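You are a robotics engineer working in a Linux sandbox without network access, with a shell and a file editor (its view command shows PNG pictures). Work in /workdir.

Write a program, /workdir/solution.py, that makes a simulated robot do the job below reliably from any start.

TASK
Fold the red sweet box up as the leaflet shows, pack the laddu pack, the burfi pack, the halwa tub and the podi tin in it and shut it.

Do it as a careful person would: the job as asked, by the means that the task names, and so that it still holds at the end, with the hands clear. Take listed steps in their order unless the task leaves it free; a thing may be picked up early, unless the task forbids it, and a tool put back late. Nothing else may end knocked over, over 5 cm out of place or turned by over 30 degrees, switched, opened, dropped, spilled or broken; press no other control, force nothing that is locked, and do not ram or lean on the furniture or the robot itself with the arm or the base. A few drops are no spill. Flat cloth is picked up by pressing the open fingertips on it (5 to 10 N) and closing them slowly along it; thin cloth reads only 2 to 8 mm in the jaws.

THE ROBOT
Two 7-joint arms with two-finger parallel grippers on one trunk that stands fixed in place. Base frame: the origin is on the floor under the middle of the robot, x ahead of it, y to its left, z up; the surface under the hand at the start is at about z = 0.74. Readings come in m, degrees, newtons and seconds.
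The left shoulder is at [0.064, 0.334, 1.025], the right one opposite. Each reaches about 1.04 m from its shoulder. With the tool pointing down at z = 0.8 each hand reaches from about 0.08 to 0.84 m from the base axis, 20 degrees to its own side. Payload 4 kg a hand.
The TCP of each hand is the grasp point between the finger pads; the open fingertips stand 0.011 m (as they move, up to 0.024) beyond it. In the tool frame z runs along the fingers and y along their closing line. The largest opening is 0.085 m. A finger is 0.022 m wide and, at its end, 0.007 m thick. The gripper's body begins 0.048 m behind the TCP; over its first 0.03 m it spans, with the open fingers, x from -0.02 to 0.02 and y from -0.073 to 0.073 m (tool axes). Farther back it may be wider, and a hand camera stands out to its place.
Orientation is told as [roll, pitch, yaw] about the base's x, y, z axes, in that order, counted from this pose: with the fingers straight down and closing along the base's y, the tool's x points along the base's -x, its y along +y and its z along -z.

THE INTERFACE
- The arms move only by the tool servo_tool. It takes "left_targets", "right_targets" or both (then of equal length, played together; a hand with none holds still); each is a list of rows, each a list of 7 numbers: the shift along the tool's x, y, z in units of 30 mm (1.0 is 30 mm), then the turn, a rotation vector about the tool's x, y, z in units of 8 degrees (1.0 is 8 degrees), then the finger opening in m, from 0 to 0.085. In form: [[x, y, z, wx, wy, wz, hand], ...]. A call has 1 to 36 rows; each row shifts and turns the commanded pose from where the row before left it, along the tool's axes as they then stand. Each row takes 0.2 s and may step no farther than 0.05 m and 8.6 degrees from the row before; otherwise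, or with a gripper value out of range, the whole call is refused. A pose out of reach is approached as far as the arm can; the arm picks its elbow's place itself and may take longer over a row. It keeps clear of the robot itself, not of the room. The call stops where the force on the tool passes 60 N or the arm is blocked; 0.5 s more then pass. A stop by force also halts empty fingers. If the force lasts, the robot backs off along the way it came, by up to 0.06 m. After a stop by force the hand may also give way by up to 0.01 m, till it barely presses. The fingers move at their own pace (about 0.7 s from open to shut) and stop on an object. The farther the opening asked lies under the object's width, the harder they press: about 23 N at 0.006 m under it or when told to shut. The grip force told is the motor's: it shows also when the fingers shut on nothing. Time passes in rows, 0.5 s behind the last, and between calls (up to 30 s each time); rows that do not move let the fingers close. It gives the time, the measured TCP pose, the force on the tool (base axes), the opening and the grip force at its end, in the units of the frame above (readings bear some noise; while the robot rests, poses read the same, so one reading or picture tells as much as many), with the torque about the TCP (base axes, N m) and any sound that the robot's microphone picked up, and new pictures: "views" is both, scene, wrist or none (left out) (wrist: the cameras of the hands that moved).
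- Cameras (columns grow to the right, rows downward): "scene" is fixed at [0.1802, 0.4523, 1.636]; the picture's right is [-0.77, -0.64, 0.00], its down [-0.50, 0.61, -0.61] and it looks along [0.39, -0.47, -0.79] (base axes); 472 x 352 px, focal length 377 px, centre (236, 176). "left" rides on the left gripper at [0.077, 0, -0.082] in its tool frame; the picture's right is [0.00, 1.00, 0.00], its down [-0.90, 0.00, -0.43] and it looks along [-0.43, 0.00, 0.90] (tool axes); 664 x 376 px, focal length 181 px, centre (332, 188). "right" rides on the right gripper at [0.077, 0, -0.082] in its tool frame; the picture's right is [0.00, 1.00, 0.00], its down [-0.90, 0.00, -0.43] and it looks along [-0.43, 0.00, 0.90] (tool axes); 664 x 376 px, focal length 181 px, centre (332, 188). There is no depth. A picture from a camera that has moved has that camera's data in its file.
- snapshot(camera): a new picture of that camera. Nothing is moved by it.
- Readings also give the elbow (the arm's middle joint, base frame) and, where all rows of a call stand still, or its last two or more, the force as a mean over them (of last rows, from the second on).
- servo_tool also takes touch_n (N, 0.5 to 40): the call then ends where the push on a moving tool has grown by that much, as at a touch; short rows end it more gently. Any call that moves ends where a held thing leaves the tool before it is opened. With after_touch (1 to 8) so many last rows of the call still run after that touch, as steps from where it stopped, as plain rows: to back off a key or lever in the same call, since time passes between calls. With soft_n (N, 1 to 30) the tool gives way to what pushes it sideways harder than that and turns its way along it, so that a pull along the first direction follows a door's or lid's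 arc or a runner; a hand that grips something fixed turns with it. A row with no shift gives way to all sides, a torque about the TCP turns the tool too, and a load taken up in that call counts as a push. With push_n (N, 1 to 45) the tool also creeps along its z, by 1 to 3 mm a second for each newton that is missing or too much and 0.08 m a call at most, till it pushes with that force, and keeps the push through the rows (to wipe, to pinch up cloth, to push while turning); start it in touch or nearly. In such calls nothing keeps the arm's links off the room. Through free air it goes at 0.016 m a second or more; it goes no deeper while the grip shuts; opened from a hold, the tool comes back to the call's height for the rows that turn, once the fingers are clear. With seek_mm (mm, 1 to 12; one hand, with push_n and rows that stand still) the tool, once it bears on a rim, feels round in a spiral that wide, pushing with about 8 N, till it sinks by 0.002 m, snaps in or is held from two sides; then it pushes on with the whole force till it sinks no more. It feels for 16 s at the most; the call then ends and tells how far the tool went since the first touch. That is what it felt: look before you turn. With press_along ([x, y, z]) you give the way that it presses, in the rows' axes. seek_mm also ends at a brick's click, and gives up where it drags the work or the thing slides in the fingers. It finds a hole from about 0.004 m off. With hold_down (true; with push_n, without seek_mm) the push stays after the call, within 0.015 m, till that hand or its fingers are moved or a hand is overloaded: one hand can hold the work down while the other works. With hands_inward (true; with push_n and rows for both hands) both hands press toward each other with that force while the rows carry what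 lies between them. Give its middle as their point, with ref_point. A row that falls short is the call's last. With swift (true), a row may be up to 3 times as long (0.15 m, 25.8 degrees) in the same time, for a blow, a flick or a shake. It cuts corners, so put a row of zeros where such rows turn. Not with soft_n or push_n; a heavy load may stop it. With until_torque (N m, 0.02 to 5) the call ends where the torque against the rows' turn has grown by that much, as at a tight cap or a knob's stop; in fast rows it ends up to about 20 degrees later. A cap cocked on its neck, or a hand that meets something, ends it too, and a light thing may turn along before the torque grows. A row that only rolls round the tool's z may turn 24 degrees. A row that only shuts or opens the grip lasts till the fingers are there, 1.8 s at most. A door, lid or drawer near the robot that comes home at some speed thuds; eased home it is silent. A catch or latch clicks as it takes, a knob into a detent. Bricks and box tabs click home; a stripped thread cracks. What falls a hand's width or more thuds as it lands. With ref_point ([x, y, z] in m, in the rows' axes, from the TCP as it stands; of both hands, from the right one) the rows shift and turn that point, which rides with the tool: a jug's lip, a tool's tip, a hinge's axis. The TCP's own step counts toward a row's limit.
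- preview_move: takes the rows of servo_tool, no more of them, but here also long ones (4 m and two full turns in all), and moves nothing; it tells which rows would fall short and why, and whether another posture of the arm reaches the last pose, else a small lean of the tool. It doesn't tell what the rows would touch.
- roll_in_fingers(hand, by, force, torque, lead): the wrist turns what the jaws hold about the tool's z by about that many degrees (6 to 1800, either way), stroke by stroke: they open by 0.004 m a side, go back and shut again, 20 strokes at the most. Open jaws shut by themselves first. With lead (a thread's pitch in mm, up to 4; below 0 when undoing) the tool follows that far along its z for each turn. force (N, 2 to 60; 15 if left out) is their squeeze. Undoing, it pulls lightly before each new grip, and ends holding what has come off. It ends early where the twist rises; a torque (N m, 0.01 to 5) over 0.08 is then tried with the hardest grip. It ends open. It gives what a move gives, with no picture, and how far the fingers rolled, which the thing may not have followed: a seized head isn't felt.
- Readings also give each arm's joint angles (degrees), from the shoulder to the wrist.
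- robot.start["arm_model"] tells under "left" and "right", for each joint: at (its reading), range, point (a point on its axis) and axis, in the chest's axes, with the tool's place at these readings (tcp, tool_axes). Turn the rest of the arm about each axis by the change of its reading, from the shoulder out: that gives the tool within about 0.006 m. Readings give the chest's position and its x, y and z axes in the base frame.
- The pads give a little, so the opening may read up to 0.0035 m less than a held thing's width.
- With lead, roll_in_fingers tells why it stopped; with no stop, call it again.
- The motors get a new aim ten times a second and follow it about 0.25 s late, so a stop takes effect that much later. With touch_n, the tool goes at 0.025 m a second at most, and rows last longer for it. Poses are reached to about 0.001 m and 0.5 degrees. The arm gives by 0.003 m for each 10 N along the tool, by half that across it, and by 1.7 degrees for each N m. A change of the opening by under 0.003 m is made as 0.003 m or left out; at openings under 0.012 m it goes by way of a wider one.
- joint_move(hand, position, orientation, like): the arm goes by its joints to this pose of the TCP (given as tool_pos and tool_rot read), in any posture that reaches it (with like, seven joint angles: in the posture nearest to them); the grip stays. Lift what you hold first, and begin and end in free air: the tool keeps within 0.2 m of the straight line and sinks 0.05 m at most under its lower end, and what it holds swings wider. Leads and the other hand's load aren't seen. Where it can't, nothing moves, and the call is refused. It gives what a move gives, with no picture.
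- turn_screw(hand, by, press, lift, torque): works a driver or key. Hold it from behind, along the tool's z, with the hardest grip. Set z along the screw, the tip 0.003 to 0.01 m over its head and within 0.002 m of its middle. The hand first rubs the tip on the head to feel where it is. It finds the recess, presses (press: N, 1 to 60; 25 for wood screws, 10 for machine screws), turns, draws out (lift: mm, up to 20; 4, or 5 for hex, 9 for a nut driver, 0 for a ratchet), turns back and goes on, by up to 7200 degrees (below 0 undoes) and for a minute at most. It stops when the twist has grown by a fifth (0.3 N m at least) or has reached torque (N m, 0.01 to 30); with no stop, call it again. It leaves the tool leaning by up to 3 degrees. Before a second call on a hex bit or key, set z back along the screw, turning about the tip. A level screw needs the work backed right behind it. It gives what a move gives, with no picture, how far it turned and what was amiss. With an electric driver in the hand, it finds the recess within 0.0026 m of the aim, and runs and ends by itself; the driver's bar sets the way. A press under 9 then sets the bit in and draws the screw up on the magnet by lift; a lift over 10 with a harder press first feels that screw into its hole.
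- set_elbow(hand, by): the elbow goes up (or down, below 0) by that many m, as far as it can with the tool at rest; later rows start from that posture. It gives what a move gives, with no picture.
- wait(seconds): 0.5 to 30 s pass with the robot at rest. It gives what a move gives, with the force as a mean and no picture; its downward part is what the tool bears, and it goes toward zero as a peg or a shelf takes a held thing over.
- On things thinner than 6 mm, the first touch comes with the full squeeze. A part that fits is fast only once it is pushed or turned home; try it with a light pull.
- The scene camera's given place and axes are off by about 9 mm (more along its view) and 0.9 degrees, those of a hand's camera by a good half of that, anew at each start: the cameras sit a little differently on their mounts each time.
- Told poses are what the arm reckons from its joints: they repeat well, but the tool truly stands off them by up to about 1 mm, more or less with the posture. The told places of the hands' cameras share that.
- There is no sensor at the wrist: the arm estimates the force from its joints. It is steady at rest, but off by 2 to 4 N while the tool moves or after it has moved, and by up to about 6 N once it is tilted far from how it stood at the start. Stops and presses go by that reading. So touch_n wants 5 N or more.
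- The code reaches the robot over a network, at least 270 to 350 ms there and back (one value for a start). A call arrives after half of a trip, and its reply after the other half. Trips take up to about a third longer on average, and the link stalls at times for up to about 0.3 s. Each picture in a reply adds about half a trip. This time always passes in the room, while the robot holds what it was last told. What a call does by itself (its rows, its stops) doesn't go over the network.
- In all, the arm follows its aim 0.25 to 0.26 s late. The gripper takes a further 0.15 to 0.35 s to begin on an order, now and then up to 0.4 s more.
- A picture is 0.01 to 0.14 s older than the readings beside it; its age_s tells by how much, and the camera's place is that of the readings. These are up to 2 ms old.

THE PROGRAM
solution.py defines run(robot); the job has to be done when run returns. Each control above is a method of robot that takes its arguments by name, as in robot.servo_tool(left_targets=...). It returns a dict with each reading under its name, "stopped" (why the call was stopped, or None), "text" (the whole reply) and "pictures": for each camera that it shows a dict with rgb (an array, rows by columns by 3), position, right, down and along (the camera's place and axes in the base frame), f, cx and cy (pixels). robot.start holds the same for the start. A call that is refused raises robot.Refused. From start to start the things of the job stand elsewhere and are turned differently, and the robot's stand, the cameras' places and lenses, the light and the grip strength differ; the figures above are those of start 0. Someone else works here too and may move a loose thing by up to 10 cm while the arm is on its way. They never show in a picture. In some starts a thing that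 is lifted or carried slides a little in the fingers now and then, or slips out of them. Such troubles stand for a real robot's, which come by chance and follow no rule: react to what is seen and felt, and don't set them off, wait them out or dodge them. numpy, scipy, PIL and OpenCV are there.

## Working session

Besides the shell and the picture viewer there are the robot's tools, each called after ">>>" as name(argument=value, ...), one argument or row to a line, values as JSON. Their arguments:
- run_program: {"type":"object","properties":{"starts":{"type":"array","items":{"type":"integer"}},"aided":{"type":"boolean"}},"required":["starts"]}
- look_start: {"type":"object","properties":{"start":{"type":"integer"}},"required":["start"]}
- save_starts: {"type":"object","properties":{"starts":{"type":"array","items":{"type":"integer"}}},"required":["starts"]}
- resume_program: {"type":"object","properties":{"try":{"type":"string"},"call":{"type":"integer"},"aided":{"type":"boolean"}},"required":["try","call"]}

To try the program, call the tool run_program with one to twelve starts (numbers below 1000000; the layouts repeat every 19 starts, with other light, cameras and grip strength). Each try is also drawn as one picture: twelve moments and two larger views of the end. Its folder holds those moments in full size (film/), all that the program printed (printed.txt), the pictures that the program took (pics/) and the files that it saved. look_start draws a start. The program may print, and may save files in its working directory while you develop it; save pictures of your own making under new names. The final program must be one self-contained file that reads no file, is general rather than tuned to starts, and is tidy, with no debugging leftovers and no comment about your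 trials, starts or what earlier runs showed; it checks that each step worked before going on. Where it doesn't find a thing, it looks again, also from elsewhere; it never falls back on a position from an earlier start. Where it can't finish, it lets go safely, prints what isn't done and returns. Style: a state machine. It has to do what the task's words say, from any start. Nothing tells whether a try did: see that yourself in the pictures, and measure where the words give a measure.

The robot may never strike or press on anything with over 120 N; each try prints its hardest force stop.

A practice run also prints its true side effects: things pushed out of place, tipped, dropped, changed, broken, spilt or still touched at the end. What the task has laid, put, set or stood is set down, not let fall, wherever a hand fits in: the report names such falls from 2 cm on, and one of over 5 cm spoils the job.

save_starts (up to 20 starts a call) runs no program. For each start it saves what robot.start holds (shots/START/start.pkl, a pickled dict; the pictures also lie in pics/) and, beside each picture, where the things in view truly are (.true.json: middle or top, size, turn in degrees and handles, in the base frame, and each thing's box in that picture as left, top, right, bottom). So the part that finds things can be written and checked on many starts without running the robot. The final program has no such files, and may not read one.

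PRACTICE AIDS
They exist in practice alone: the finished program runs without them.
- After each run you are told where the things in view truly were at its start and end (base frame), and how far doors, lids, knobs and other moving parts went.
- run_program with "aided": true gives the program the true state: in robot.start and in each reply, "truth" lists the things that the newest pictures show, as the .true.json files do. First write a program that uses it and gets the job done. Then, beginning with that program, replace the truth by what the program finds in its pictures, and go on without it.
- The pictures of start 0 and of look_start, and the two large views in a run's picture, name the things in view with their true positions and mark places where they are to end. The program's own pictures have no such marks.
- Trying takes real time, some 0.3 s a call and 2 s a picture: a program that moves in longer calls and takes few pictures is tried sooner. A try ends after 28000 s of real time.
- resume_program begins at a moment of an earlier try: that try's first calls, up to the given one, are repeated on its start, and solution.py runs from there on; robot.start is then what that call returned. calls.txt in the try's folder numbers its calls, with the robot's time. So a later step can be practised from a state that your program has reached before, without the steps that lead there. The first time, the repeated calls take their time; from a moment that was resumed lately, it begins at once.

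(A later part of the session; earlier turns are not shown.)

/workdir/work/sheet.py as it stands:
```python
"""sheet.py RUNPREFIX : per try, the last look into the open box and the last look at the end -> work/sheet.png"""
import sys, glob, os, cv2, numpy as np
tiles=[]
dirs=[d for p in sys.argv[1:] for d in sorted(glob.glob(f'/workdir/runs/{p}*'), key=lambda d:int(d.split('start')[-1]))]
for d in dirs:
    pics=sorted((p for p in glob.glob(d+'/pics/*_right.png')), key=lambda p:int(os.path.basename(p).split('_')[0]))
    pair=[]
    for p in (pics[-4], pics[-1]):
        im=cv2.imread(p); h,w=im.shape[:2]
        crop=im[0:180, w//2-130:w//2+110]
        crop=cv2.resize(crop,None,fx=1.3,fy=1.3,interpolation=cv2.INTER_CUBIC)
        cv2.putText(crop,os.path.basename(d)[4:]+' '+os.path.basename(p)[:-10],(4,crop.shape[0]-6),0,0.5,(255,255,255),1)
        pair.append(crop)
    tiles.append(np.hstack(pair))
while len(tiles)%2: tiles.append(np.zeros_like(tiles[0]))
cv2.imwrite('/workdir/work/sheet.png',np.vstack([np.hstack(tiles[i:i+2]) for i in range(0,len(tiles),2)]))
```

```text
truly, at the start (base frame, m): red sweet box middle [0.495, 0.112, 0.741], turned -63.0 degrees; laddu pack middle [0.57, -0.191, 0.758], turned 33.0 degrees; red sweet box inside top [0.499, 0.114, 0.743], turned -63.0 degrees; burfi pack middle [0.689, -0.221, 0.758], turned 33.0 degrees; halwa tub middle [0.642, -0.144, 0.758], turned 33.0 degrees; podi tin middle [0.616, -0.268, 0.758], turned 33.0 degrees; draining board middle [0.629, -0.206, 0.744], turned 33.0 degrees; red sweet box front wall middle [0.418, 0.073, 0.741], turned to 0.0 degrees (shut 90.0, open 0.0); red sweet box left front ear middle [0.364, 0.181, 0.741], turned to -0.0 degrees (shut 90.0, open 0.0); red sweet box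 left outer wall middle [0.438, 0.224, 0.741], turned to -0.0 degrees (shut 90.0, open 0.0); red sweet box right front ear middle [0.474, -0.034, 0.741], turned to -0.0 degrees (shut 90.0, open 0.0); red sweet box back wall middle [0.572, 0.152, 0.741], turned to -0.0 degrees (shut 90.0, open 0.0); red sweet box right inner wall middle [0.58, -0.055, 0.741], turned to 0.0 degrees (shut 90.0, open 0.0); red sweet box right outer wall middle [0.552, 0.0, 0.741], turned to -0.0 degrees (shut 90.0, open 0.0); red sweet box left wall top middle [0.424, 0.252, 0.741], turned to 0.0 degrees (shut 90.0, open 0.0); red sweet box right wall top middle [0.566, -0.028, 0.741], turned to 0.0 degrees (shut 90.0, open 0.0)
truly, at the end (base frame, m): red sweet box inside top [0.442, 0.089, 0.743], turned -90.0 degrees; red sweet box lid middle [0.439, 0.089, 0.794], turned to 91.5 degrees (shut 90.0, open 0.0); red sweet box right wall top middle [0.438, -0.006, 0.797], turned to 89.7 degrees (shut 90.0, open 0.0); red sweet box left wall top middle [0.438, 0.185, 0.796], turned to 92.4 degrees (shut 90.0, open 0.0); red sweet box right lid wing middle [0.438, 0.002, 0.774], turned to 89.2 degrees (shut 90.0, open 0.0); red sweet box right inner wall middle [0.438, -0.002, 0.77], turned to 89.6 degrees (shut 90.0, open 0.0); red sweet box back wall middle [0.497, 0.089, 0.769], turned to 90.8 degrees (shut 90.0, open 0.0); red sweet box right outer wall middle [0.438, -0.009, 0.769], turned to 89.5 degrees (shut 90.0, open 0.0); red sweet box left lid wing middle [0.439, 0.177, 0.774], turned to 89.4 degrees (shut 90.0, open 0.0); red sweet box left outer wall middle [0.438, 0.188, 0.769], turned to 89.5 degrees (shut 90.0, open 0.0); red sweet box left inner wall middle [0.438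, 0.181, 0.769], turned to 86.9 degrees (shut 90.0, open 0.0); red sweet box front wall middle [0.379, 0.09, 0.769], turned to 89.3 degrees (shut 90.0, open 0.0); red sweet box tuck flap middle [0.382, 0.09, 0.768], turned to 88.0 degrees (shut 90.0, open 0.0); draining board middle [0.629, -0.206, 0.744], turned 33.0 degrees
truly, parts that move: red sweet box front wall turns from 90 (shut) to 0 (open) degrees: 0 at the start, 0 to 137.9 on the way, 89.3 at the end; red sweet box left front ear turns from 90 (shut) to 0 (open) degrees: -0 at the start, -6.9 to 148.6 on the way, 89.5 at the end; red sweet box left outer wall turns from 90 (shut) to 0 (open) degrees: -0 at the start, -0 to 90.5 on the way, 89.5 at the end; red sweet box right front ear turns from 90 (shut) to 0 (open) degrees: -0 at the start, -6.9 to 147.1 on the way, 89.5 at the end; red sweet box back wall turns from 90 (shut) to 0 (open) degrees: -0 at the start, -0.1 to 139.1 on the way, 90.8 at the end; red sweet box right inner wall turns from 90 (shut) to 0 (open) degrees: 0 at the start, 0 to 122.6 on the way, 89.6 at the end; red sweet box right outer wall turns from 90 (shut) to 0 (open) degrees: -0 at the start, -0 to 93.6 on the way, 89.5 at the end; red sweet box left wall top turns from 90 (shut) to 0 (open) degrees: 0 at the start, 0 to 94 on the way, 92.4 at the end
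The box is folded, packed and shut.

start 109: the program ran to its end; ended at 1525 s after 607 calls; force stops 0; side effects: none; picture: runs/059_start109/film.png
truly, at the start (base frame, m): red sweet box middle [0.362, 0.194, 0.741], turned -117.0 degrees; laddu pack middle [0.352, -0.06, 0.758], turned -75.0 degrees; red sweet box inside top [0.366, 0.192, 0.743], turned -117.0 degrees; burfi pack middle [0.287, -0.165, 0.758], turned -75.0 degrees; halwa tub middle [0.375, -0.144, 0.758], turned -75.0 degrees; podi tin middle [0.264, -0.081, 0.758], turned -75.0 degrees; draining board middle [0.32, -0.113, 0.744], turned -75.0 degrees; red sweet box left back ear middle [0.493, 0.263, 0.741], turned to 0.0 degrees (shut 90.0, open 0.0); red sweet box left lid wing middle [0.565, 0.21, 0.741], turned to 0.0 degrees (shut 90.0, open 0.0); red sweet box right lid wing middle [0.467, 0.02, 0.741], turned to 0.0 degrees (shut 90.0, open 0.0); red sweet box back wall middle [0.439, 0.154, 0.741], turned to -0.0 degrees (shut 90.0, open 0.0); red sweet box left outer wall middle [0.42, 0.306, 0.741], turned to -0.0 degrees (shut 90.0, open 0.0); red sweet box lid middle [0.515, 0.116, 0.741], turned to -0.0 degrees (shut 90.0, open 0.0); red sweet box left wall top middle [0.434, 0.333, 0.741], turned to 0.0 degrees (shut 90.0, open 0.0); red sweet box left inner wall middle [0.447, 0.36, 0.741], turned to 0.0 degrees (shut 90.0, open 0.0); sweet box leaflet middle [0.738, 0.314, 0.873], turned -75.0 degrees
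truly, at the end (base frame, m): red sweet box inside top [0.447, 0.124, 0.743], turned -90.0 degrees; red sweet box lid middle [0.444, 0.124, 0.794], turned to 91.5 degrees (shut 90.0, open 0.0); red sweet box right wall top middle [0.443, 0.029, 0.797], turned to 89.9 degrees (shut 90.0, open 0.0); red sweet box left wall top middle [0.444, 0.219, 0.796], turned to 92.5 degrees (shut 90.0, open 0.0); red sweet box right lid wing middle [0.443, 0.037, 0.774], turned to 89.5 degrees (shut 90.0, open 0.0); red sweet box right inner wall middle [0.443, 0.033, 0.769], turned to 89.3 degrees (shut 90.0, open 0.0); red sweet box back wall middle [0.502, 0.124, 0.769], turned to 90.8 degrees (shut 90.0, open 0.0); red sweet box right outer wall middle [0.443, 0.026, 0.769], turned to 89.5 degrees (shut 90.0, open 0.0); red sweet box left lid wing middle [0.444, 0.211, 0.774], turned to 88.9 degrees (shut 90.0, open 0.0); red sweet box left outer wall middle [0.444, 0.223, 0.769], turned to 89.5 degrees (shut 90.0, open 0.0); red sweet box front wall middle [0.384, 0.124, 0.769], turned to 89.4 degrees (shut 90.0, open 0.0); red sweet box tuck flap middle [0.387, 0.124, 0.768], turned to 88.0 degrees (shut 90.0, open 0.0); red sweet box left inner wall middle [0.444, 0.215, 0.769], turned to 86.7 degrees (shut 90.0, open 0.0); sweet box leaflet middle [0.738, 0.314, 0.873], turned -75.0 degrees; draining board middle [0.32, -0.113, 0.744], turned -75.0 degrees
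truly, parts that move: red sweet box left back ear turns from 90 (shut) to 0 (open) degrees: 0 at the start, -11.4 to 147.7 on the way, 89.5 at the end; red sweet box left lid wing turns from 90 (shut) to 0 (open) degrees: 0 at the start, -1.5 to 150.6 on the way, 88.9 at the end; red sweet box right lid wing turns from 90 (shut) to 0 (open) degrees: 0 at the start, 0 to 152.2 on the way, 89.5 at the end; red sweet box back wall turns from 90 (shut) to 0 (open) degrees: -0 at the start, -0 to 140.1 on the way, 90.8 at the end; red sweet box left outer wall turns from 90 (shut) to 0 (open) degrees: -0 at the start, -0 to 90.4 on the way, 89.5 at the end; red sweet box lid turns from 90 (shut) to 0 (open) degrees: -0 at the start, -47.3 to 91.5 on the way, 91.5 at the end; red sweet box left wall top turns from 90 (shut) to 0 (open) degrees: 0 at the start, 0 to 94 on the way, 92.5 at the end; red sweet box left inner wall turns from 90 (shut) to 0 (open) degrees: 0 at the start, 0 to 108.9 on the way, 86.7 at the end
Setback in 'roll the right wall over and latch it': the wall did not come up.
The box is folded, packed and shut.

start 110: the program ran to its end; ended at 1445 s after 570 calls; force stops 0; side effects: none; picture: runs/059_start110/film.png
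truly, at the start (base frame, m): red sweet box middle [0.354, 0.097, 0.741], turned -103.0 degrees; laddu pack middle [0.3, -0.333, 0.758], turned 46.0 degrees; red sweet box inside top [0.358, 0.096, 0.743], turned -103.0 degrees; burfi pack middle [0.423, -0.335, 0.758], turned 46.0 degrees; halwa tub middle [0.36, -0.27, 0.758], turned 46.0 degrees; podi tin middle [0.363, -0.397, 0.758], turned 46.0 degrees; red sweet box right back ear middle [0.41, -0.04, 0.741], turned to 0.0 degrees (shut 90.0, open 0.0); red sweet box right outer wall middle [0.326, -0.026, 0.741], turned to -0.0 degrees (shut 90.0, open 0.0); red sweet box right wall top middle [0.319, -0.056, 0.741], turned to 0.0 degrees (shut 90.0, open 0.0); red sweet box right inner wall middle [0.312, -0.086, 0.741], turned to 0.0 degrees (shut 90.0, open 0.0); red sweet box back wall middle [0.439, 0.077, 0.741], turned to -0.0 degrees (shut 90.0, open 0.0); red sweet box right lid wing middle [0.498, -0.047, 0.741], turned to 0.0 degrees (shut 90.0, open 0.0); red sweet box right front ear middle [0.244, -0.002, 0.741], turned to -0.0 degrees (shut 90.0, open 0.0); red sweet box lid middle [0.521, 0.058, 0.741], turned to -0.0 degrees (shut 90.0, open 0.0); red sweet box front wall middle [0.27, 0.116, 0.741], turned to 0.0 degrees (shut 90.0, open 0.0); draining board middle [0.362, -0.334, 0.744], turned 46.0 degrees
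truly, at the end (base frame, m): red sweet box inside top [0.443, 0.088, 0.743], turned -91.0 degrees; red sweet box lid middle [0.44, 0.088, 0.794], turned to 91.4 degrees (shut 90.0, open 0.0); red sweet box right wall top middle [0.438, -0.007, 0.797], turned to 89.7 degrees (shut 90.0, open 0.0); red sweet box left wall top middle [0.44, 0.184, 0.796], turned to 92.2 degrees (shut 90.0, open 0.0); red sweet box right lid wing middle [0.439, 0.001, 0.774], turned to 89.1 degrees (shut 90.0, open 0.0); red sweet box right inner wall middle [0.438, -0.003, 0.77], turned to 89.5 degrees (shut 90.0, open 0.0); red sweet box back wall middle [0.498, 0.088, 0.769], turned to 90.9 degrees (shut 90.0, open 0.0); red sweet box right outer wall middle [0.438, -0.01, 0.769], turned to 89.5 degrees (shut 90.0, open 0.0); red sweet box left lid wing middle [0.44, 0.176, 0.774], turned to 89.0 degrees (shut 90.0, open 0.0); red sweet box left outer wall middle [0.44, 0.187, 0.769], turned to 89.5 degrees (shut 90.0, open 0.0); red sweet box left inner wall middle [0.44, 0.18, 0.769], turned to 87.0 degrees (shut 90.0, open 0.0); red sweet box front wall middle [0.38, 0.089, 0.769], turned to 89.4 degrees (shut 90.0, open 0.0); red sweet box tuck flap middle [0.383, 0.089, 0.768], turned to 88.1 degrees (shut 90.0, open 0.0); sweet box leaflet middle [0.746, 0.078, 0.873], turned -97.0 degrees
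truly, parts that move: red sweet box right back ear turns from 90 (shut) to 0 (open) degrees: 0 at the start, -7.5 to 147.9 on the way, 89.5 at the end; red sweet box right outer wall turns from 90 (shut) to 0 (open) degrees: -0 at the start, -0 to 91.3 on the way, 89.5 at the end; red sweet box right wall top turns from 90 (shut) to 0 (open) degrees: 0 at the start, 0 to 94.7 on the way, 89.7 at the end; red sweet box right inner wall turns from 90 (shut) to 0 (open) degrees: 0 at the start, 0 to 124.3 on the way, 89.5 at the end; red sweet box back wall turns from 90 (shut) to 0 (open) degrees: -0 at the start, -0 to 140.9 on the way, 90.9 at the end; red sweet box right lid wing turns from 90 (shut) to 0 (open) degrees: 0 at the start, 0 to 151.2 on the way, 89.1 at the end; red sweet box right front ear turns from 90 (shut) to 0 (open) degrees: -0 at the start, -8.8 to 146.5 on the way, 89.5 at the end; red sweet box lid turns from 90 (shut) to 0 (open) degrees: -0 at the start, -48.5 to 91.5 on the way, 91.4 at the end
The box is folded, packed and shut.

start 111: the program ran to its end; ended at 1897 s after 672 calls; force stops 0; side effects: none; picture: runs/059_start111/film.png
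truly, at the start (base frame, m): red sweet box middle [0.524, 0.079, 0.741], turned -122.0 degrees; laddu pack middle [0.46, -0.266, 0.758], turned 106.0 degrees; red sweet box inside top [0.527, 0.077, 0.743], turned -122.0 degrees; burfi pack middle [0.524, -0.161, 0.758], turned 106.0 degrees; halwa tub middle [0.437, -0.182, 0.758], turned 106.0 degrees; podi tin middle [0.548, -0.245, 0.758], turned 106.0 degrees; red sweet box front wall middle [0.451, 0.125, 0.741], turned to 0.0 degrees (shut 90.0, open 0.0); draining board middle [0.492, -0.213, 0.744], turned 106.0 degrees; red sweet box right front ear middle [0.388, 0.022, 0.741], turned to -0.0 degrees (shut 90.0, open 0.0); red sweet box right outer wall middle [0.457, -0.028, 0.741], turned to -0.0 degrees (shut 90.0, open 0.0); red sweet box right wall top middle [0.441, -0.054, 0.741], turned to 0.0 degrees (shut 90.0, open 0.0); red sweet box back wall middle [0.597, 0.033, 0.741], turned to -0.0 degrees (shut 90.0, open 0.0); red sweet box right inner wall middle [0.425, -0.08, 0.741], turned to 0.0 degrees (shut 90.0, open 0.0); red sweet box right back ear middle [0.532, -0.069, 0.741], turned to 0.0 degrees (shut 90.0, open 0.0); red sweet box left front ear middle [0.516, 0.227, 0.741], turned to -0.0 degrees (shut 90.0, open 0.0); red sweet box left outer wall middle [0.591, 0.186, 0.741], turned to -0.0 degrees (shut 90.0, open 0.0)
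truly, at the end (base frame, m): red sweet box inside top [0.442, 0.089, 0.743], turned -90.0 degrees; red sweet box lid middle [0.439, 0.089, 0.794], turned to 91.5 degrees (shut 90.0, open 0.0); red sweet box right wall top middle [0.438, -0.006, 0.796], turned to 91.7 degrees (shut 90.0, open 0.0); red sweet box left wall top middle [0.439, 0.184, 0.796], turned to 93.0 degrees (shut 90.0, open 0.0); red sweet box right lid wing middle [0.438, 0.002, 0.774], turned to 89.0 degrees (shut 90.0, open 0.0); red sweet box right inner wall middle [0.438, -0.002, 0.769], turned to 87.6 degrees (shut 90.0, open 0.0); red sweet box back wall middle [0.497, 0.089, 0.769], turned to 90.8 degrees (shut 90.0, open 0.0); red sweet box right outer wall middle [0.438, -0.01, 0.769], turned to 89.5 degrees (shut 90.0, open 0.0); red sweet box left lid wing middle [0.439, 0.176, 0.774], turned to 89.2 degrees (shut 90.0, open 0.0); red sweet box left outer wall middle [0.439, 0.188, 0.769], turned to 89.5 degrees (shut 90.0, open 0.0); red sweet box front wall middle [0.379, 0.089, 0.769], turned to 89.4 degrees (shut 90.0, open 0.0); red sweet box left inner wall middle [0.439, 0.18, 0.769], turned to 86.3 degrees (shut 90.0, open 0.0); red sweet box tuck flap middle [0.382, 0.089, 0.768], turned to 88.0 degrees (shut 90.0, open 0.0); draining board middle [0.492, -0.213, 0.744], turned 106.0 degrees
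truly, parts that move: red sweet box front wall turns from 90 (shut) to 0 (open) degrees: 0 at the start, 0 to 137.5 on the way, 89.4 at the end; red sweet box right front ear turns from 90 (shut) to 0 (open) degrees: -0 at the start, -6 to 147.6 on the way, 89.5 at the end; red sweet box right outer wall turns from 90 (shut) to 0 (open) degrees: -0 at the start, -0 to 90.6 on the way, 89.5 at the end; red sweet box right wall top turns from 90 (shut) to 0 (open) degrees: 0 at the start, 0 to 95 on the way, 91.7 at the end; red sweet box back wall turns from 90 (shut) to 0 (open) degrees: -0 at the start, -0 to 139.6 on the way, 90.8 at the end; red sweet box right inner wall turns from 90 (shut) to 0 (open) degrees: 0 at the start, 0 to 127.1 on the way, 87.6 at the end; red sweet box right back ear turns from 90 (shut) to 0 (open) degrees: 0 at the start, -10.3 to 148.1 on the way, 89.5 at the end; red sweet box left front ear turns from 90 (shut) to 0 (open) degrees: -0 at the start, -6 to 153.1 on the way, 89.7 at the end
Setback in 'pack the podi tin': the right hand was stopped: stopped in row 28 (right hand): the held thing left the tool; the commanded pose is now the measured one.
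The box is folded, packed and shut.
```

```bash
cd /workdir; cp solution.py work/sol_059.py; cd work; python3 - <<'EOF'
s=open('sheet.py').read()
s=s.replace("fx=1.3,fy=1.3","fx=F,fy=F").replace("tiles=[]\n","tiles=[]\n",1).replace("for d in dirs:","F,N=(1.3,2) if len(dirs)<7 else (1.0,3)\nfor d in dirs:")
s=s.replace("len(tiles)%2","len(tiles)%N").replace("tiles[i:i+2]) for i in range(0,len(tiles),2)","tiles[i:i+N]) for i in range(0,len(tiles),N)")
open('sheet.py','w').write(s)
EOF
python3 sheet.py 059; head -5 ../runs/059_start111/calls.txt; tail -75 ../runs/059_start111/calls.txt | cut -c1-160 | head -50
```

```text
1 2.2 s joint_move
2 3.9 s servo_tool
3 17.5 s joint_move
4 19.2 s servo_tool
5 19.5 s snapshot
598 1728.8 s joint_move
599 1730.5 s servo_tool
600 1730.8 s snapshot
601 1734.0 s servo_tool
602 1735.9 s joint_move
603 1736.2 s snapshot
604 1736.7 s snapshot
605 1739.7 s joint_move
606 1740.9 s servo_tool
607 1743.3 s servo_tool
608 1743.6 s snapshot
609 1744.8 s servo_tool
610 1747.5 s servo_tool
611 1749.2 s servo_tool
612 1755.4 s servo_tool
613 1758.2 s servo_tool
614 1759.4 s servo_tool
615 1764.0 s joint_move
616 1765.7 s servo_tool
617 1765.9 s snapshot
618 1769.1 s servo_tool
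619 1771.1 s joint_move
620 1771.4 s snapshot
621 1771.9 s snapshot
622 1775.0 s joint_move
623 1775.3 s snapshot
624 1784.1 s joint_move
625 1784.4 s snapshot
626 1790.7 s joint_move
627 1792.4 s servo_tool
628 1794.0 s servo_tool
629 1794.3 s snapshot
630 1795.5 s servo_tool
631 1798.5 s servo_tool
632 1800.3 s servo_tool
633 1808.3 s servo_tool
634 1815.3 s servo_tool
635 1817.5 s servo_tool
636 1819.4 s servo_tool
637 1821.8 s servo_tool
638 1824.5 s servo_tool
639 1825.7 s servo_tool
640 1830.0 s joint_move
641 1831.7 s servo_tool
642 1832.0 s snapshot
643 1835.2 s servo_tool
644 1837.2 s joint_move
645 1837.5 s snapshot
646 1838.0 s snapshot
647 1843.5 s joint_move
```

View /workdir/work/sheet.png

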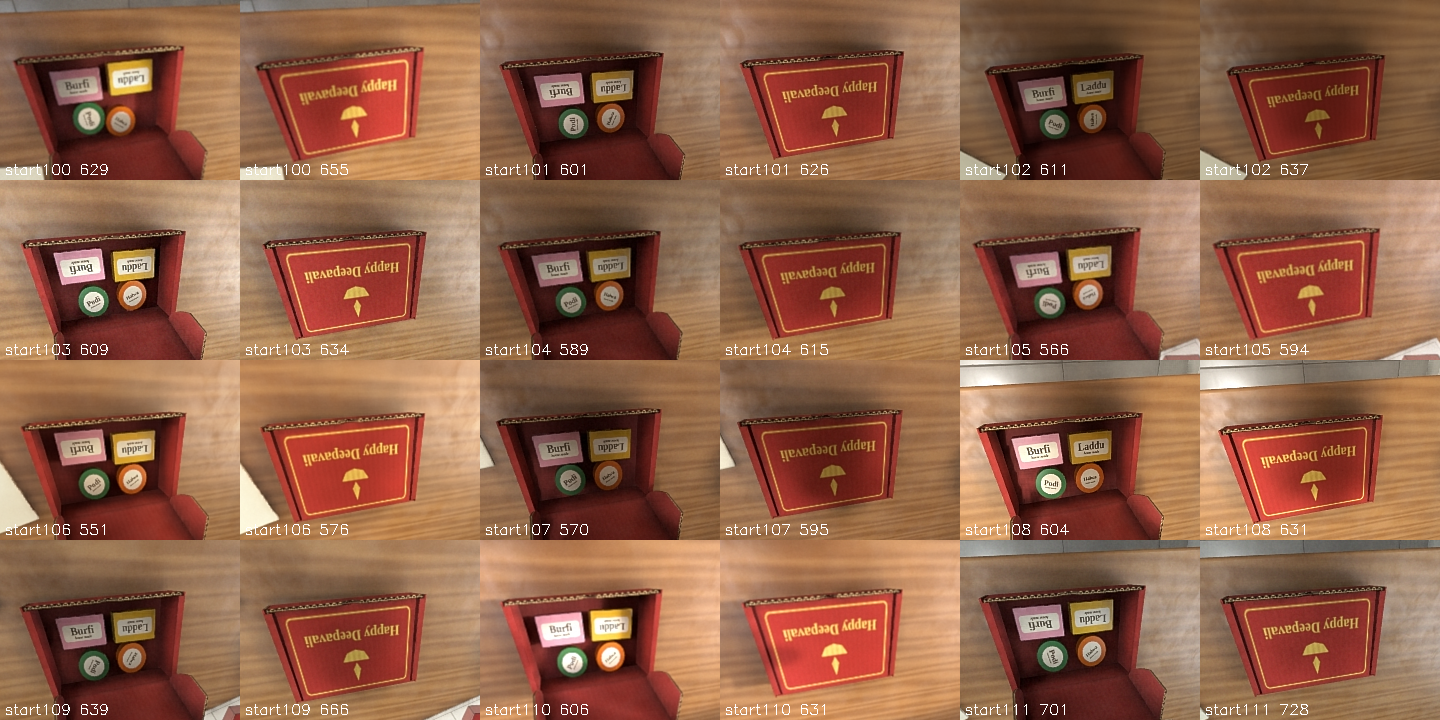

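View /workdir/runs/059_start111/film.png

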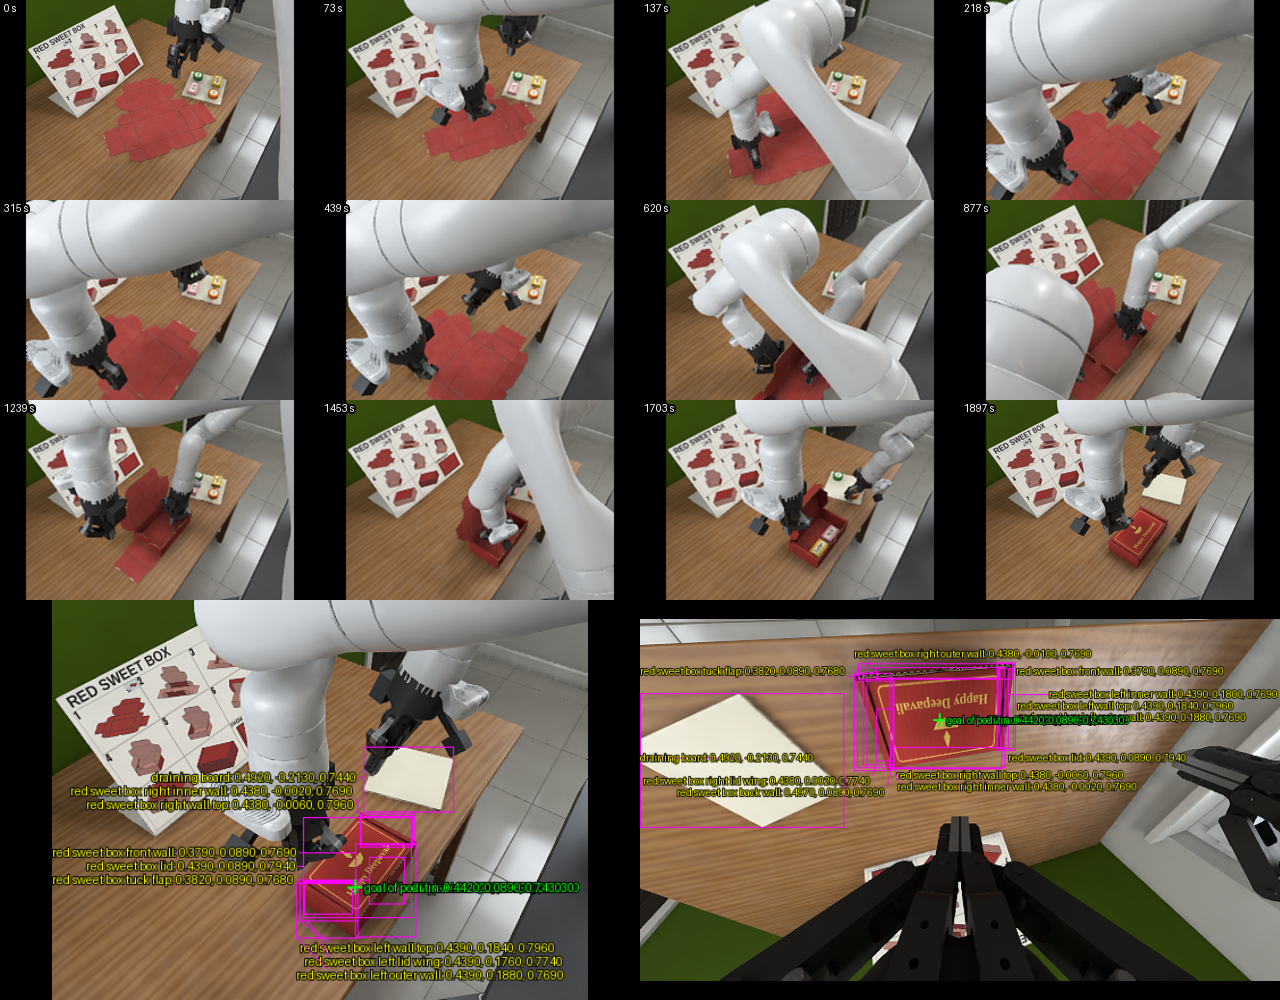

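```bash
cd /workdir/runs/059_start111; cat printed.txt; ls pics/*.png | tail -22 | xargs -n1 basename | tr '\n' ' '; python3 - <<'EOF'
import glob,os,cv2,numpy as np
p=sorted(glob.glob('pics/*_right.png'),key=lambda p:int(os.path.basename(p).split('_')[0]))[-11:-5]
ims=[cv2.putText(cv2.resize(cv2.imread(x),None,fx=.7,fy=.7),os.path.basename(x),(5,20),0,.6,(255,255,255),1) for x in p]
cv2.imwrite('/workdir/work/s.png',np.vstack([np.hstack(ims[:3]),np.hstack(ims[3:])]))
EOF
```

```text
Setback in 'pack the podi tin': the right hand was stopped: stopped in row 28 (right hand): the held thing left the tool; the commanded pose is now the measured one.
The box is folded, packed and shut.
631_right.png 634_left.png 635_right.png 640_right.png 654_right.png 657_left.png 658_right.png 662_right.png 671_right.png 674_left.png 675_right.png 677_right.png 679_right.png 684_right.png 697_right.png 700_left.png 701_right.png 707_left.png 708_right.png 724_right.png 727_left.png 728_right.png 
```

View /workdir/work/s.png

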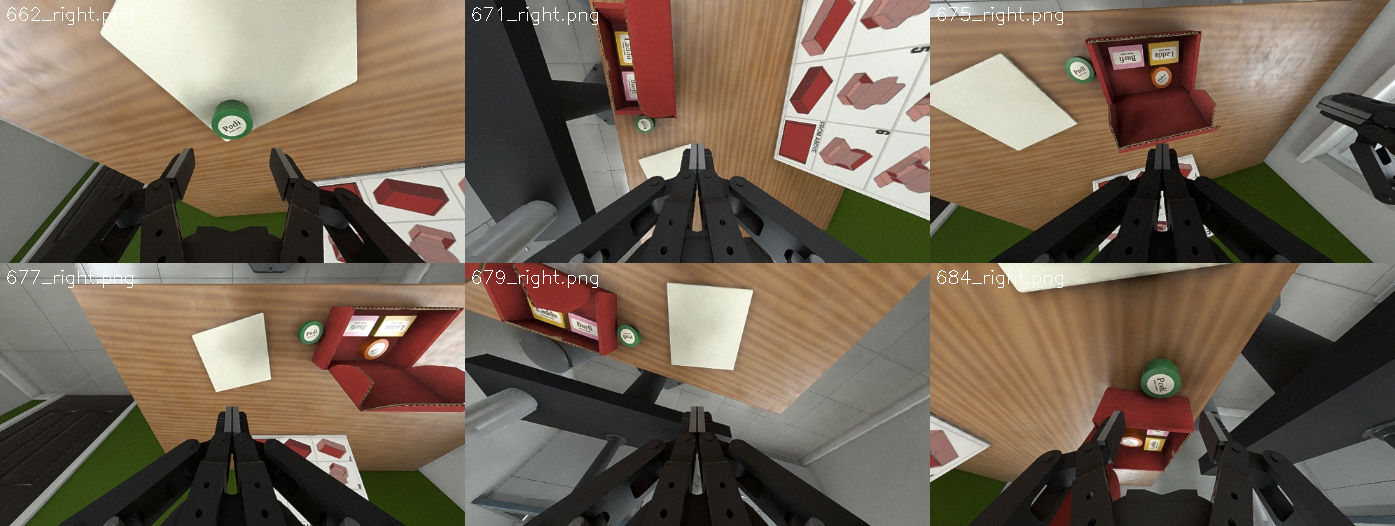

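>>> run_program(
  starts=[112,113,114,115,116,117,118,119,120,121],
  aided=false,
)

```text
start 112: the program ran to its end; ended at 1516 s after 575 calls; force stops 0; side effects: none; picture: runs/060_start112/film.png
truly, at the start (base frame, m): red sweet box middle [0.485, 0.288, 0.741], turned -163.0 degrees; laddu pack middle [0.382, -0.116, 0.758], turned 42.0 degrees; red sweet box inside top [0.487, 0.284, 0.743], turned -163.0 degrees; burfi pack middle [0.505, -0.127, 0.758], turned 42.0 degrees; halwa tub middle [0.447, -0.058, 0.758], turned 42.0 degrees; podi tin middle [0.44, -0.185, 0.758], turned 42.0 degrees; red sweet box back wall middle [0.511, 0.205, 0.741], turned to -0.0 degrees (shut 90.0, open 0.0); red sweet box right outer wall middle [0.365, 0.251, 0.741], turned to -0.0 degrees (shut 90.0, open 0.0); red sweet box right back ear middle [0.395, 0.171, 0.741], turned to 0.0 degrees (shut 90.0, open 0.0); red sweet box front wall middle [0.46, 0.37, 0.741], turned to 0.0 degrees (shut 90.0, open 0.0); red sweet box lid middle [0.536, 0.124, 0.741], turned to -0.0 degrees (shut 90.0, open 0.0); red sweet box left outer wall middle [0.606, 0.325, 0.741], turned to -0.0 degrees (shut 90.0, open 0.0); red sweet box left back ear middle [0.626, 0.242, 0.741], turned to 0.0 degrees (shut 90.0, open 0.0); red sweet box right wall top middle [0.336, 0.242, 0.741], turned to 0.0 degrees (shut 90.0, open 0.0); red sweet box right front ear middle [0.345, 0.334, 0.741], turned to -0.0 degrees (shut 90.0, open 0.0); red sweet box right lid wing middle [0.434, 0.091, 0.741], turned to 0.0 degrees (shut 90.0, open 0.0)
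truly, at the end (base frame, m): red sweet box inside top [0.439, 0.13, 0.743], turned -90.0 degrees; red sweet box lid middle [0.436, 0.13, 0.794], turned to 91.5 degrees (shut 90.0, open 0.0); red sweet box right wall top middle [0.435, 0.035, 0.797], turned to 89.0 degrees (shut 90.0, open 0.0); red sweet box left wall top middle [0.435, 0.225, 0.796], turned to 93.5 degrees (shut 90.0, open 0.0); red sweet box right lid wing middle [0.435, 0.043, 0.774], turned to 89.9 degrees (shut 90.0, open 0.0); red sweet box right inner wall middle [0.435, 0.039, 0.77], turned to 90.3 degrees (shut 90.0, open 0.0); red sweet box back wall middle [0.493, 0.13, 0.769], turned to 90.8 degrees (shut 90.0, open 0.0); red sweet box right outer wall middle [0.435, 0.031, 0.769], turned to 89.5 degrees (shut 90.0, open 0.0); red sweet box left lid wing middle [0.435, 0.217, 0.774], turned to 89.4 degrees (shut 90.0, open 0.0); red sweet box left outer wall middle [0.435, 0.228, 0.769], turned to 89.5 degrees (shut 90.0, open 0.0); red sweet box left inner wall middle [0.435, 0.221, 0.769], turned to 85.8 degrees (shut 90.0, open 0.0); red sweet box front wall middle [0.375, 0.13, 0.769], turned to 89.4 degrees (shut 90.0, open 0.0); red sweet box tuck flap middle [0.379, 0.13, 0.768], turned to 88.0 degrees (shut 90.0, open 0.0); draining board middle [0.444, -0.122, 0.744], turned 42.0 degrees; sweet box leaflet middle [0.848, 0.308, 0.873], turned -82.0 degrees
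truly, parts that move: red sweet box back wall turns from 90 (shut) to 0 (open) degrees: -0 at the start, -0 to 139 on the way, 90.8 at the end; red sweet box right outer wall turns from 90 (shut) to 0 (open) degrees: -0 at the start, -0 to 90.6 on the way, 89.5 at the end; red sweet box right back ear turns from 90 (shut) to 0 (open) degrees: 0 at the start, -9 to 149.3 on the way, 89.5 at the end; red sweet box front wall turns from 90 (shut) to 0 (open) degrees: 0 at the start, 0 to 138.1 on the way, 89.4 at the end; red sweet box lid turns from 90 (shut) to 0 (open) degrees: -0 at the start, -46.6 to 91.5 on the way, 91.5 at the end; red sweet box left outer wall turns from 90 (shut) to 0 (open) degrees: -0 at the start, -0 to 90.3 on the way, 89.5 at the end; red sweet box left back ear turns from 90 (shut) to 0 (open) degrees: 0 at the start, -9 to 148.8 on the way, 89.5 at the end; red sweet box right wall top turns from 90 (shut) to 0 (open) degrees: 0 at the start, 0 to 94.1 on the way, 89 at the end
The box is folded, packed and shut.

start 113: the program ran to its end; ended at 1447 s after 555 calls; force stops 0; side effects: none; picture: runs/060_start113/film.png
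truly, at the start (base frame, m): red sweet box middle [0.334, 0.222, 0.741], turned -81.0 degrees; laddu pack middle [0.377, -0.075, 0.758], turned -46.0 degrees; red sweet box inside top [0.338, 0.222, 0.743], turned -81.0 degrees; burfi pack middle [0.37, -0.198, 0.758], turned -46.0 degrees; halwa tub middle [0.437, -0.138, 0.758], turned -46.0 degrees; podi tin middle [0.31, -0.135, 0.758], turned -46.0 degrees; draining board middle [0.373, -0.137, 0.744], turned -46.0 degrees; red sweet box lid middle [0.504, 0.247, 0.741], turned to -0.0 degrees (shut 90.0, open 0.0); red sweet box back wall middle [0.42, 0.235, 0.741], turned to -0.0 degrees (shut 90.0, open 0.0); red sweet box left lid wing middle [0.489, 0.353, 0.741], turned to 0.0 degrees (shut 90.0, open 0.0); red sweet box tuck flap middle [0.584, 0.259, 0.741], turned to -0.0 degrees (shut 90.0, open 0.0); red sweet box right lid wing middle [0.521, 0.142, 0.741], turned to 0.0 degrees (shut 90.0, open 0.0); red sweet box left back ear middle [0.4, 0.354, 0.741], turned to 0.0 degrees (shut 90.0, open 0.0); red sweet box right back ear middle [0.437, 0.115, 0.741], turned to 0.0 degrees (shut 90.0, open 0.0); sweet box leaflet middle [0.753, 0.2, 0.873], turned -90.0 degrees; red sweet box right inner wall middle [0.362, 0.036, 0.741], turned to 0.0 degrees (shut 90.0, open 0.0)
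truly, at the end (base frame, m): red sweet box inside top [0.443, 0.114, 0.743], turned -91.0 degrees; red sweet box lid middle [0.44, 0.114, 0.794], turned to 91.5 degrees (shut 90.0, open 0.0); red sweet box right wall top middle [0.437, 0.019, 0.797], turned to 85.8 degrees (shut 90.0, open 0.0); red sweet box left wall top middle [0.44, 0.209, 0.796], turned to 92.7 degrees (shut 90.0, open 0.0); red sweet box right lid wing middle [0.438, 0.027, 0.774], turned to 89.5 degrees (shut 90.0, open 0.0); red sweet box right inner wall middle [0.437, 0.023, 0.77], turned to 93.4 degrees (shut 90.0, open 0.0); red sweet box back wall middle [0.497, 0.113, 0.769], turned to 90.8 degrees (shut 90.0, open 0.0); red sweet box right outer wall middle [0.437, 0.016, 0.769], turned to 89.5 degrees (shut 90.0, open 0.0); red sweet box left lid wing middle [0.44, 0.201, 0.774], turned to 89.5 degrees (shut 90.0, open 0.0); red sweet box left outer wall middle [0.44, 0.213, 0.769], turned to 89.5 degrees (shut 90.0, open 0.0); red sweet box left inner wall middle [0.44, 0.206, 0.769], turned to 86.6 degrees (shut 90.0, open 0.0); red sweet box front wall middle [0.379, 0.115, 0.769], turned to 89.4 degrees (shut 90.0, open 0.0); red sweet box tuck flap middle [0.383, 0.115, 0.768], turned to 88.0 degrees (shut 90.0, open 0.0); draining board middle [0.373, -0.137, 0.744], turned -46.0 degrees; sweet box leaflet middle [0.753, 0.2, 0.873], turned -90.0 degrees
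truly, parts that move: red sweet box lid turns from 90 (shut) to 0 (open) degrees: -0 at the start, -47.5 to 91.5 on the way, 91.5 at the end; red sweet box back wall turns from 90 (shut) to 0 (open) degrees: -0 at the start, -0 to 140.6 on the way, 90.8 at the end; red sweet box left lid wing turns from 90 (shut) to 0 (open) degrees: 0 at the start, -0.9 to 151.4 on the way, 89.5 at the end; red sweet box tuck flap turns from 90 (shut) to 0 (open) degrees: -0 at the start, -20.1 to 118.5 on the way, 88 at the end; red sweet box right lid wing turns from 90 (shut) to 0 (open) degrees: 0 at the start, 0 to 151.9 on the way, 89.5 at the end; red sweet box left back ear turns from 90 (shut) to 0 (open) degrees: 0 at the start, -12.3 to 148.7 on the way, 89.5 at the end; red sweet box right back ear turns from 90 (shut) to 0 (open) degrees: 0 at the start, -7.7 to 150 on the way, 89.5 at the end; red sweet box right inner wall turns from 90 (shut) to 0 (open) degrees: 0 at the start, 0 to 122.1 on the way, 93.4 at the end
The box is folded, packed and shut.

start 114: the program ran to its end; ended at 1525 s after 599 calls; force stops 0; side effects: none; picture: runs/060_start114/film.png
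truly, at the start (base frame, m): red sweet box middle [0.419, 0.054, 0.741], turned -104.0 degrees; laddu pack middle [0.425, -0.362, 0.758], turned 170.0 degrees; red sweet box inside top [0.422, 0.053, 0.743], turned -104.0 degrees; burfi pack middle [0.358, -0.259, 0.758], turned 170.0 degrees; halwa tub middle [0.339, -0.347, 0.758], turned 170.0 degrees; podi tin middle [0.444, -0.274, 0.758], turned 170.0 degrees; red sweet box back wall middle [0.503, 0.032, 0.741], turned to -0.0 degrees (shut 90.0, open 0.0); red sweet box lid middle [0.585, 0.011, 0.741], turned to -0.0 degrees (shut 90.0, open 0.0); draining board middle [0.391, -0.311, 0.744], turned 170.0 degrees; red sweet box left back ear middle [0.531, 0.149, 0.741], turned to 0.0 degrees (shut 90.0, open 0.0); red sweet box left lid wing middle [0.613, 0.114, 0.741], turned to 0.0 degrees (shut 90.0, open 0.0); red sweet box left outer wall middle [0.45, 0.176, 0.741], turned to -0.0 degrees (shut 90.0, open 0.0); red sweet box tuck flap middle [0.663, -0.009, 0.741], turned to -0.0 degrees (shut 90.0, open 0.0); sweet box leaflet middle [0.813, 0.109, 0.873], turned -94.0 degrees; red sweet box right lid wing middle [0.559, -0.093, 0.741], turned to 0.0 degrees (shut 90.0, open 0.0); red sweet box left wall top middle [0.458, 0.206, 0.741], turned to 0.0 degrees (shut 90.0, open 0.0)
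truly, at the end (base frame, m): red sweet box inside top [0.443, 0.09, 0.743], turned -90.0 degrees; red sweet box lid middle [0.44, 0.09, 0.794], turned to 91.5 degrees (shut 90.0, open 0.0); red sweet box right wall top middle [0.439, -0.005, 0.797], turned to 88.8 degrees (shut 90.0, open 0.0); red sweet box left wall top middle [0.439, 0.186, 0.796], turned to 92.5 degrees (shut 90.0, open 0.0); red sweet box right lid wing middle [0.439, 0.003, 0.774], turned to 89.2 degrees (shut 90.0, open 0.0); red sweet box right inner wall middle [0.439, -0.001, 0.77], turned to 90.4 degrees (shut 90.0, open 0.0); red sweet box back wall middle [0.498, 0.091, 0.769], turned to 90.8 degrees (shut 90.0, open 0.0); red sweet box right outer wall middle [0.439, -0.008, 0.769], turned to 89.5 degrees (shut 90.0, open 0.0); red sweet box left lid wing middle [0.439, 0.178, 0.774], turned to 88.9 degrees (shut 90.0, open 0.0); red sweet box left outer wall middle [0.439, 0.189, 0.769], turned to 89.5 degrees (shut 90.0, open 0.0); red sweet box left inner wall middle [0.439, 0.182, 0.769], turned to 86.7 degrees (shut 90.0, open 0.0); red sweet box front wall middle [0.38, 0.09, 0.769], turned to 89.4 degrees (shut 90.0, open 0.0); red sweet box tuck flap middle [0.383, 0.09, 0.768], turned to 88.0 degrees (shut 90.0, open 0.0); sweet box leaflet middle [0.813, 0.109, 0.873], turned -94.0 degrees
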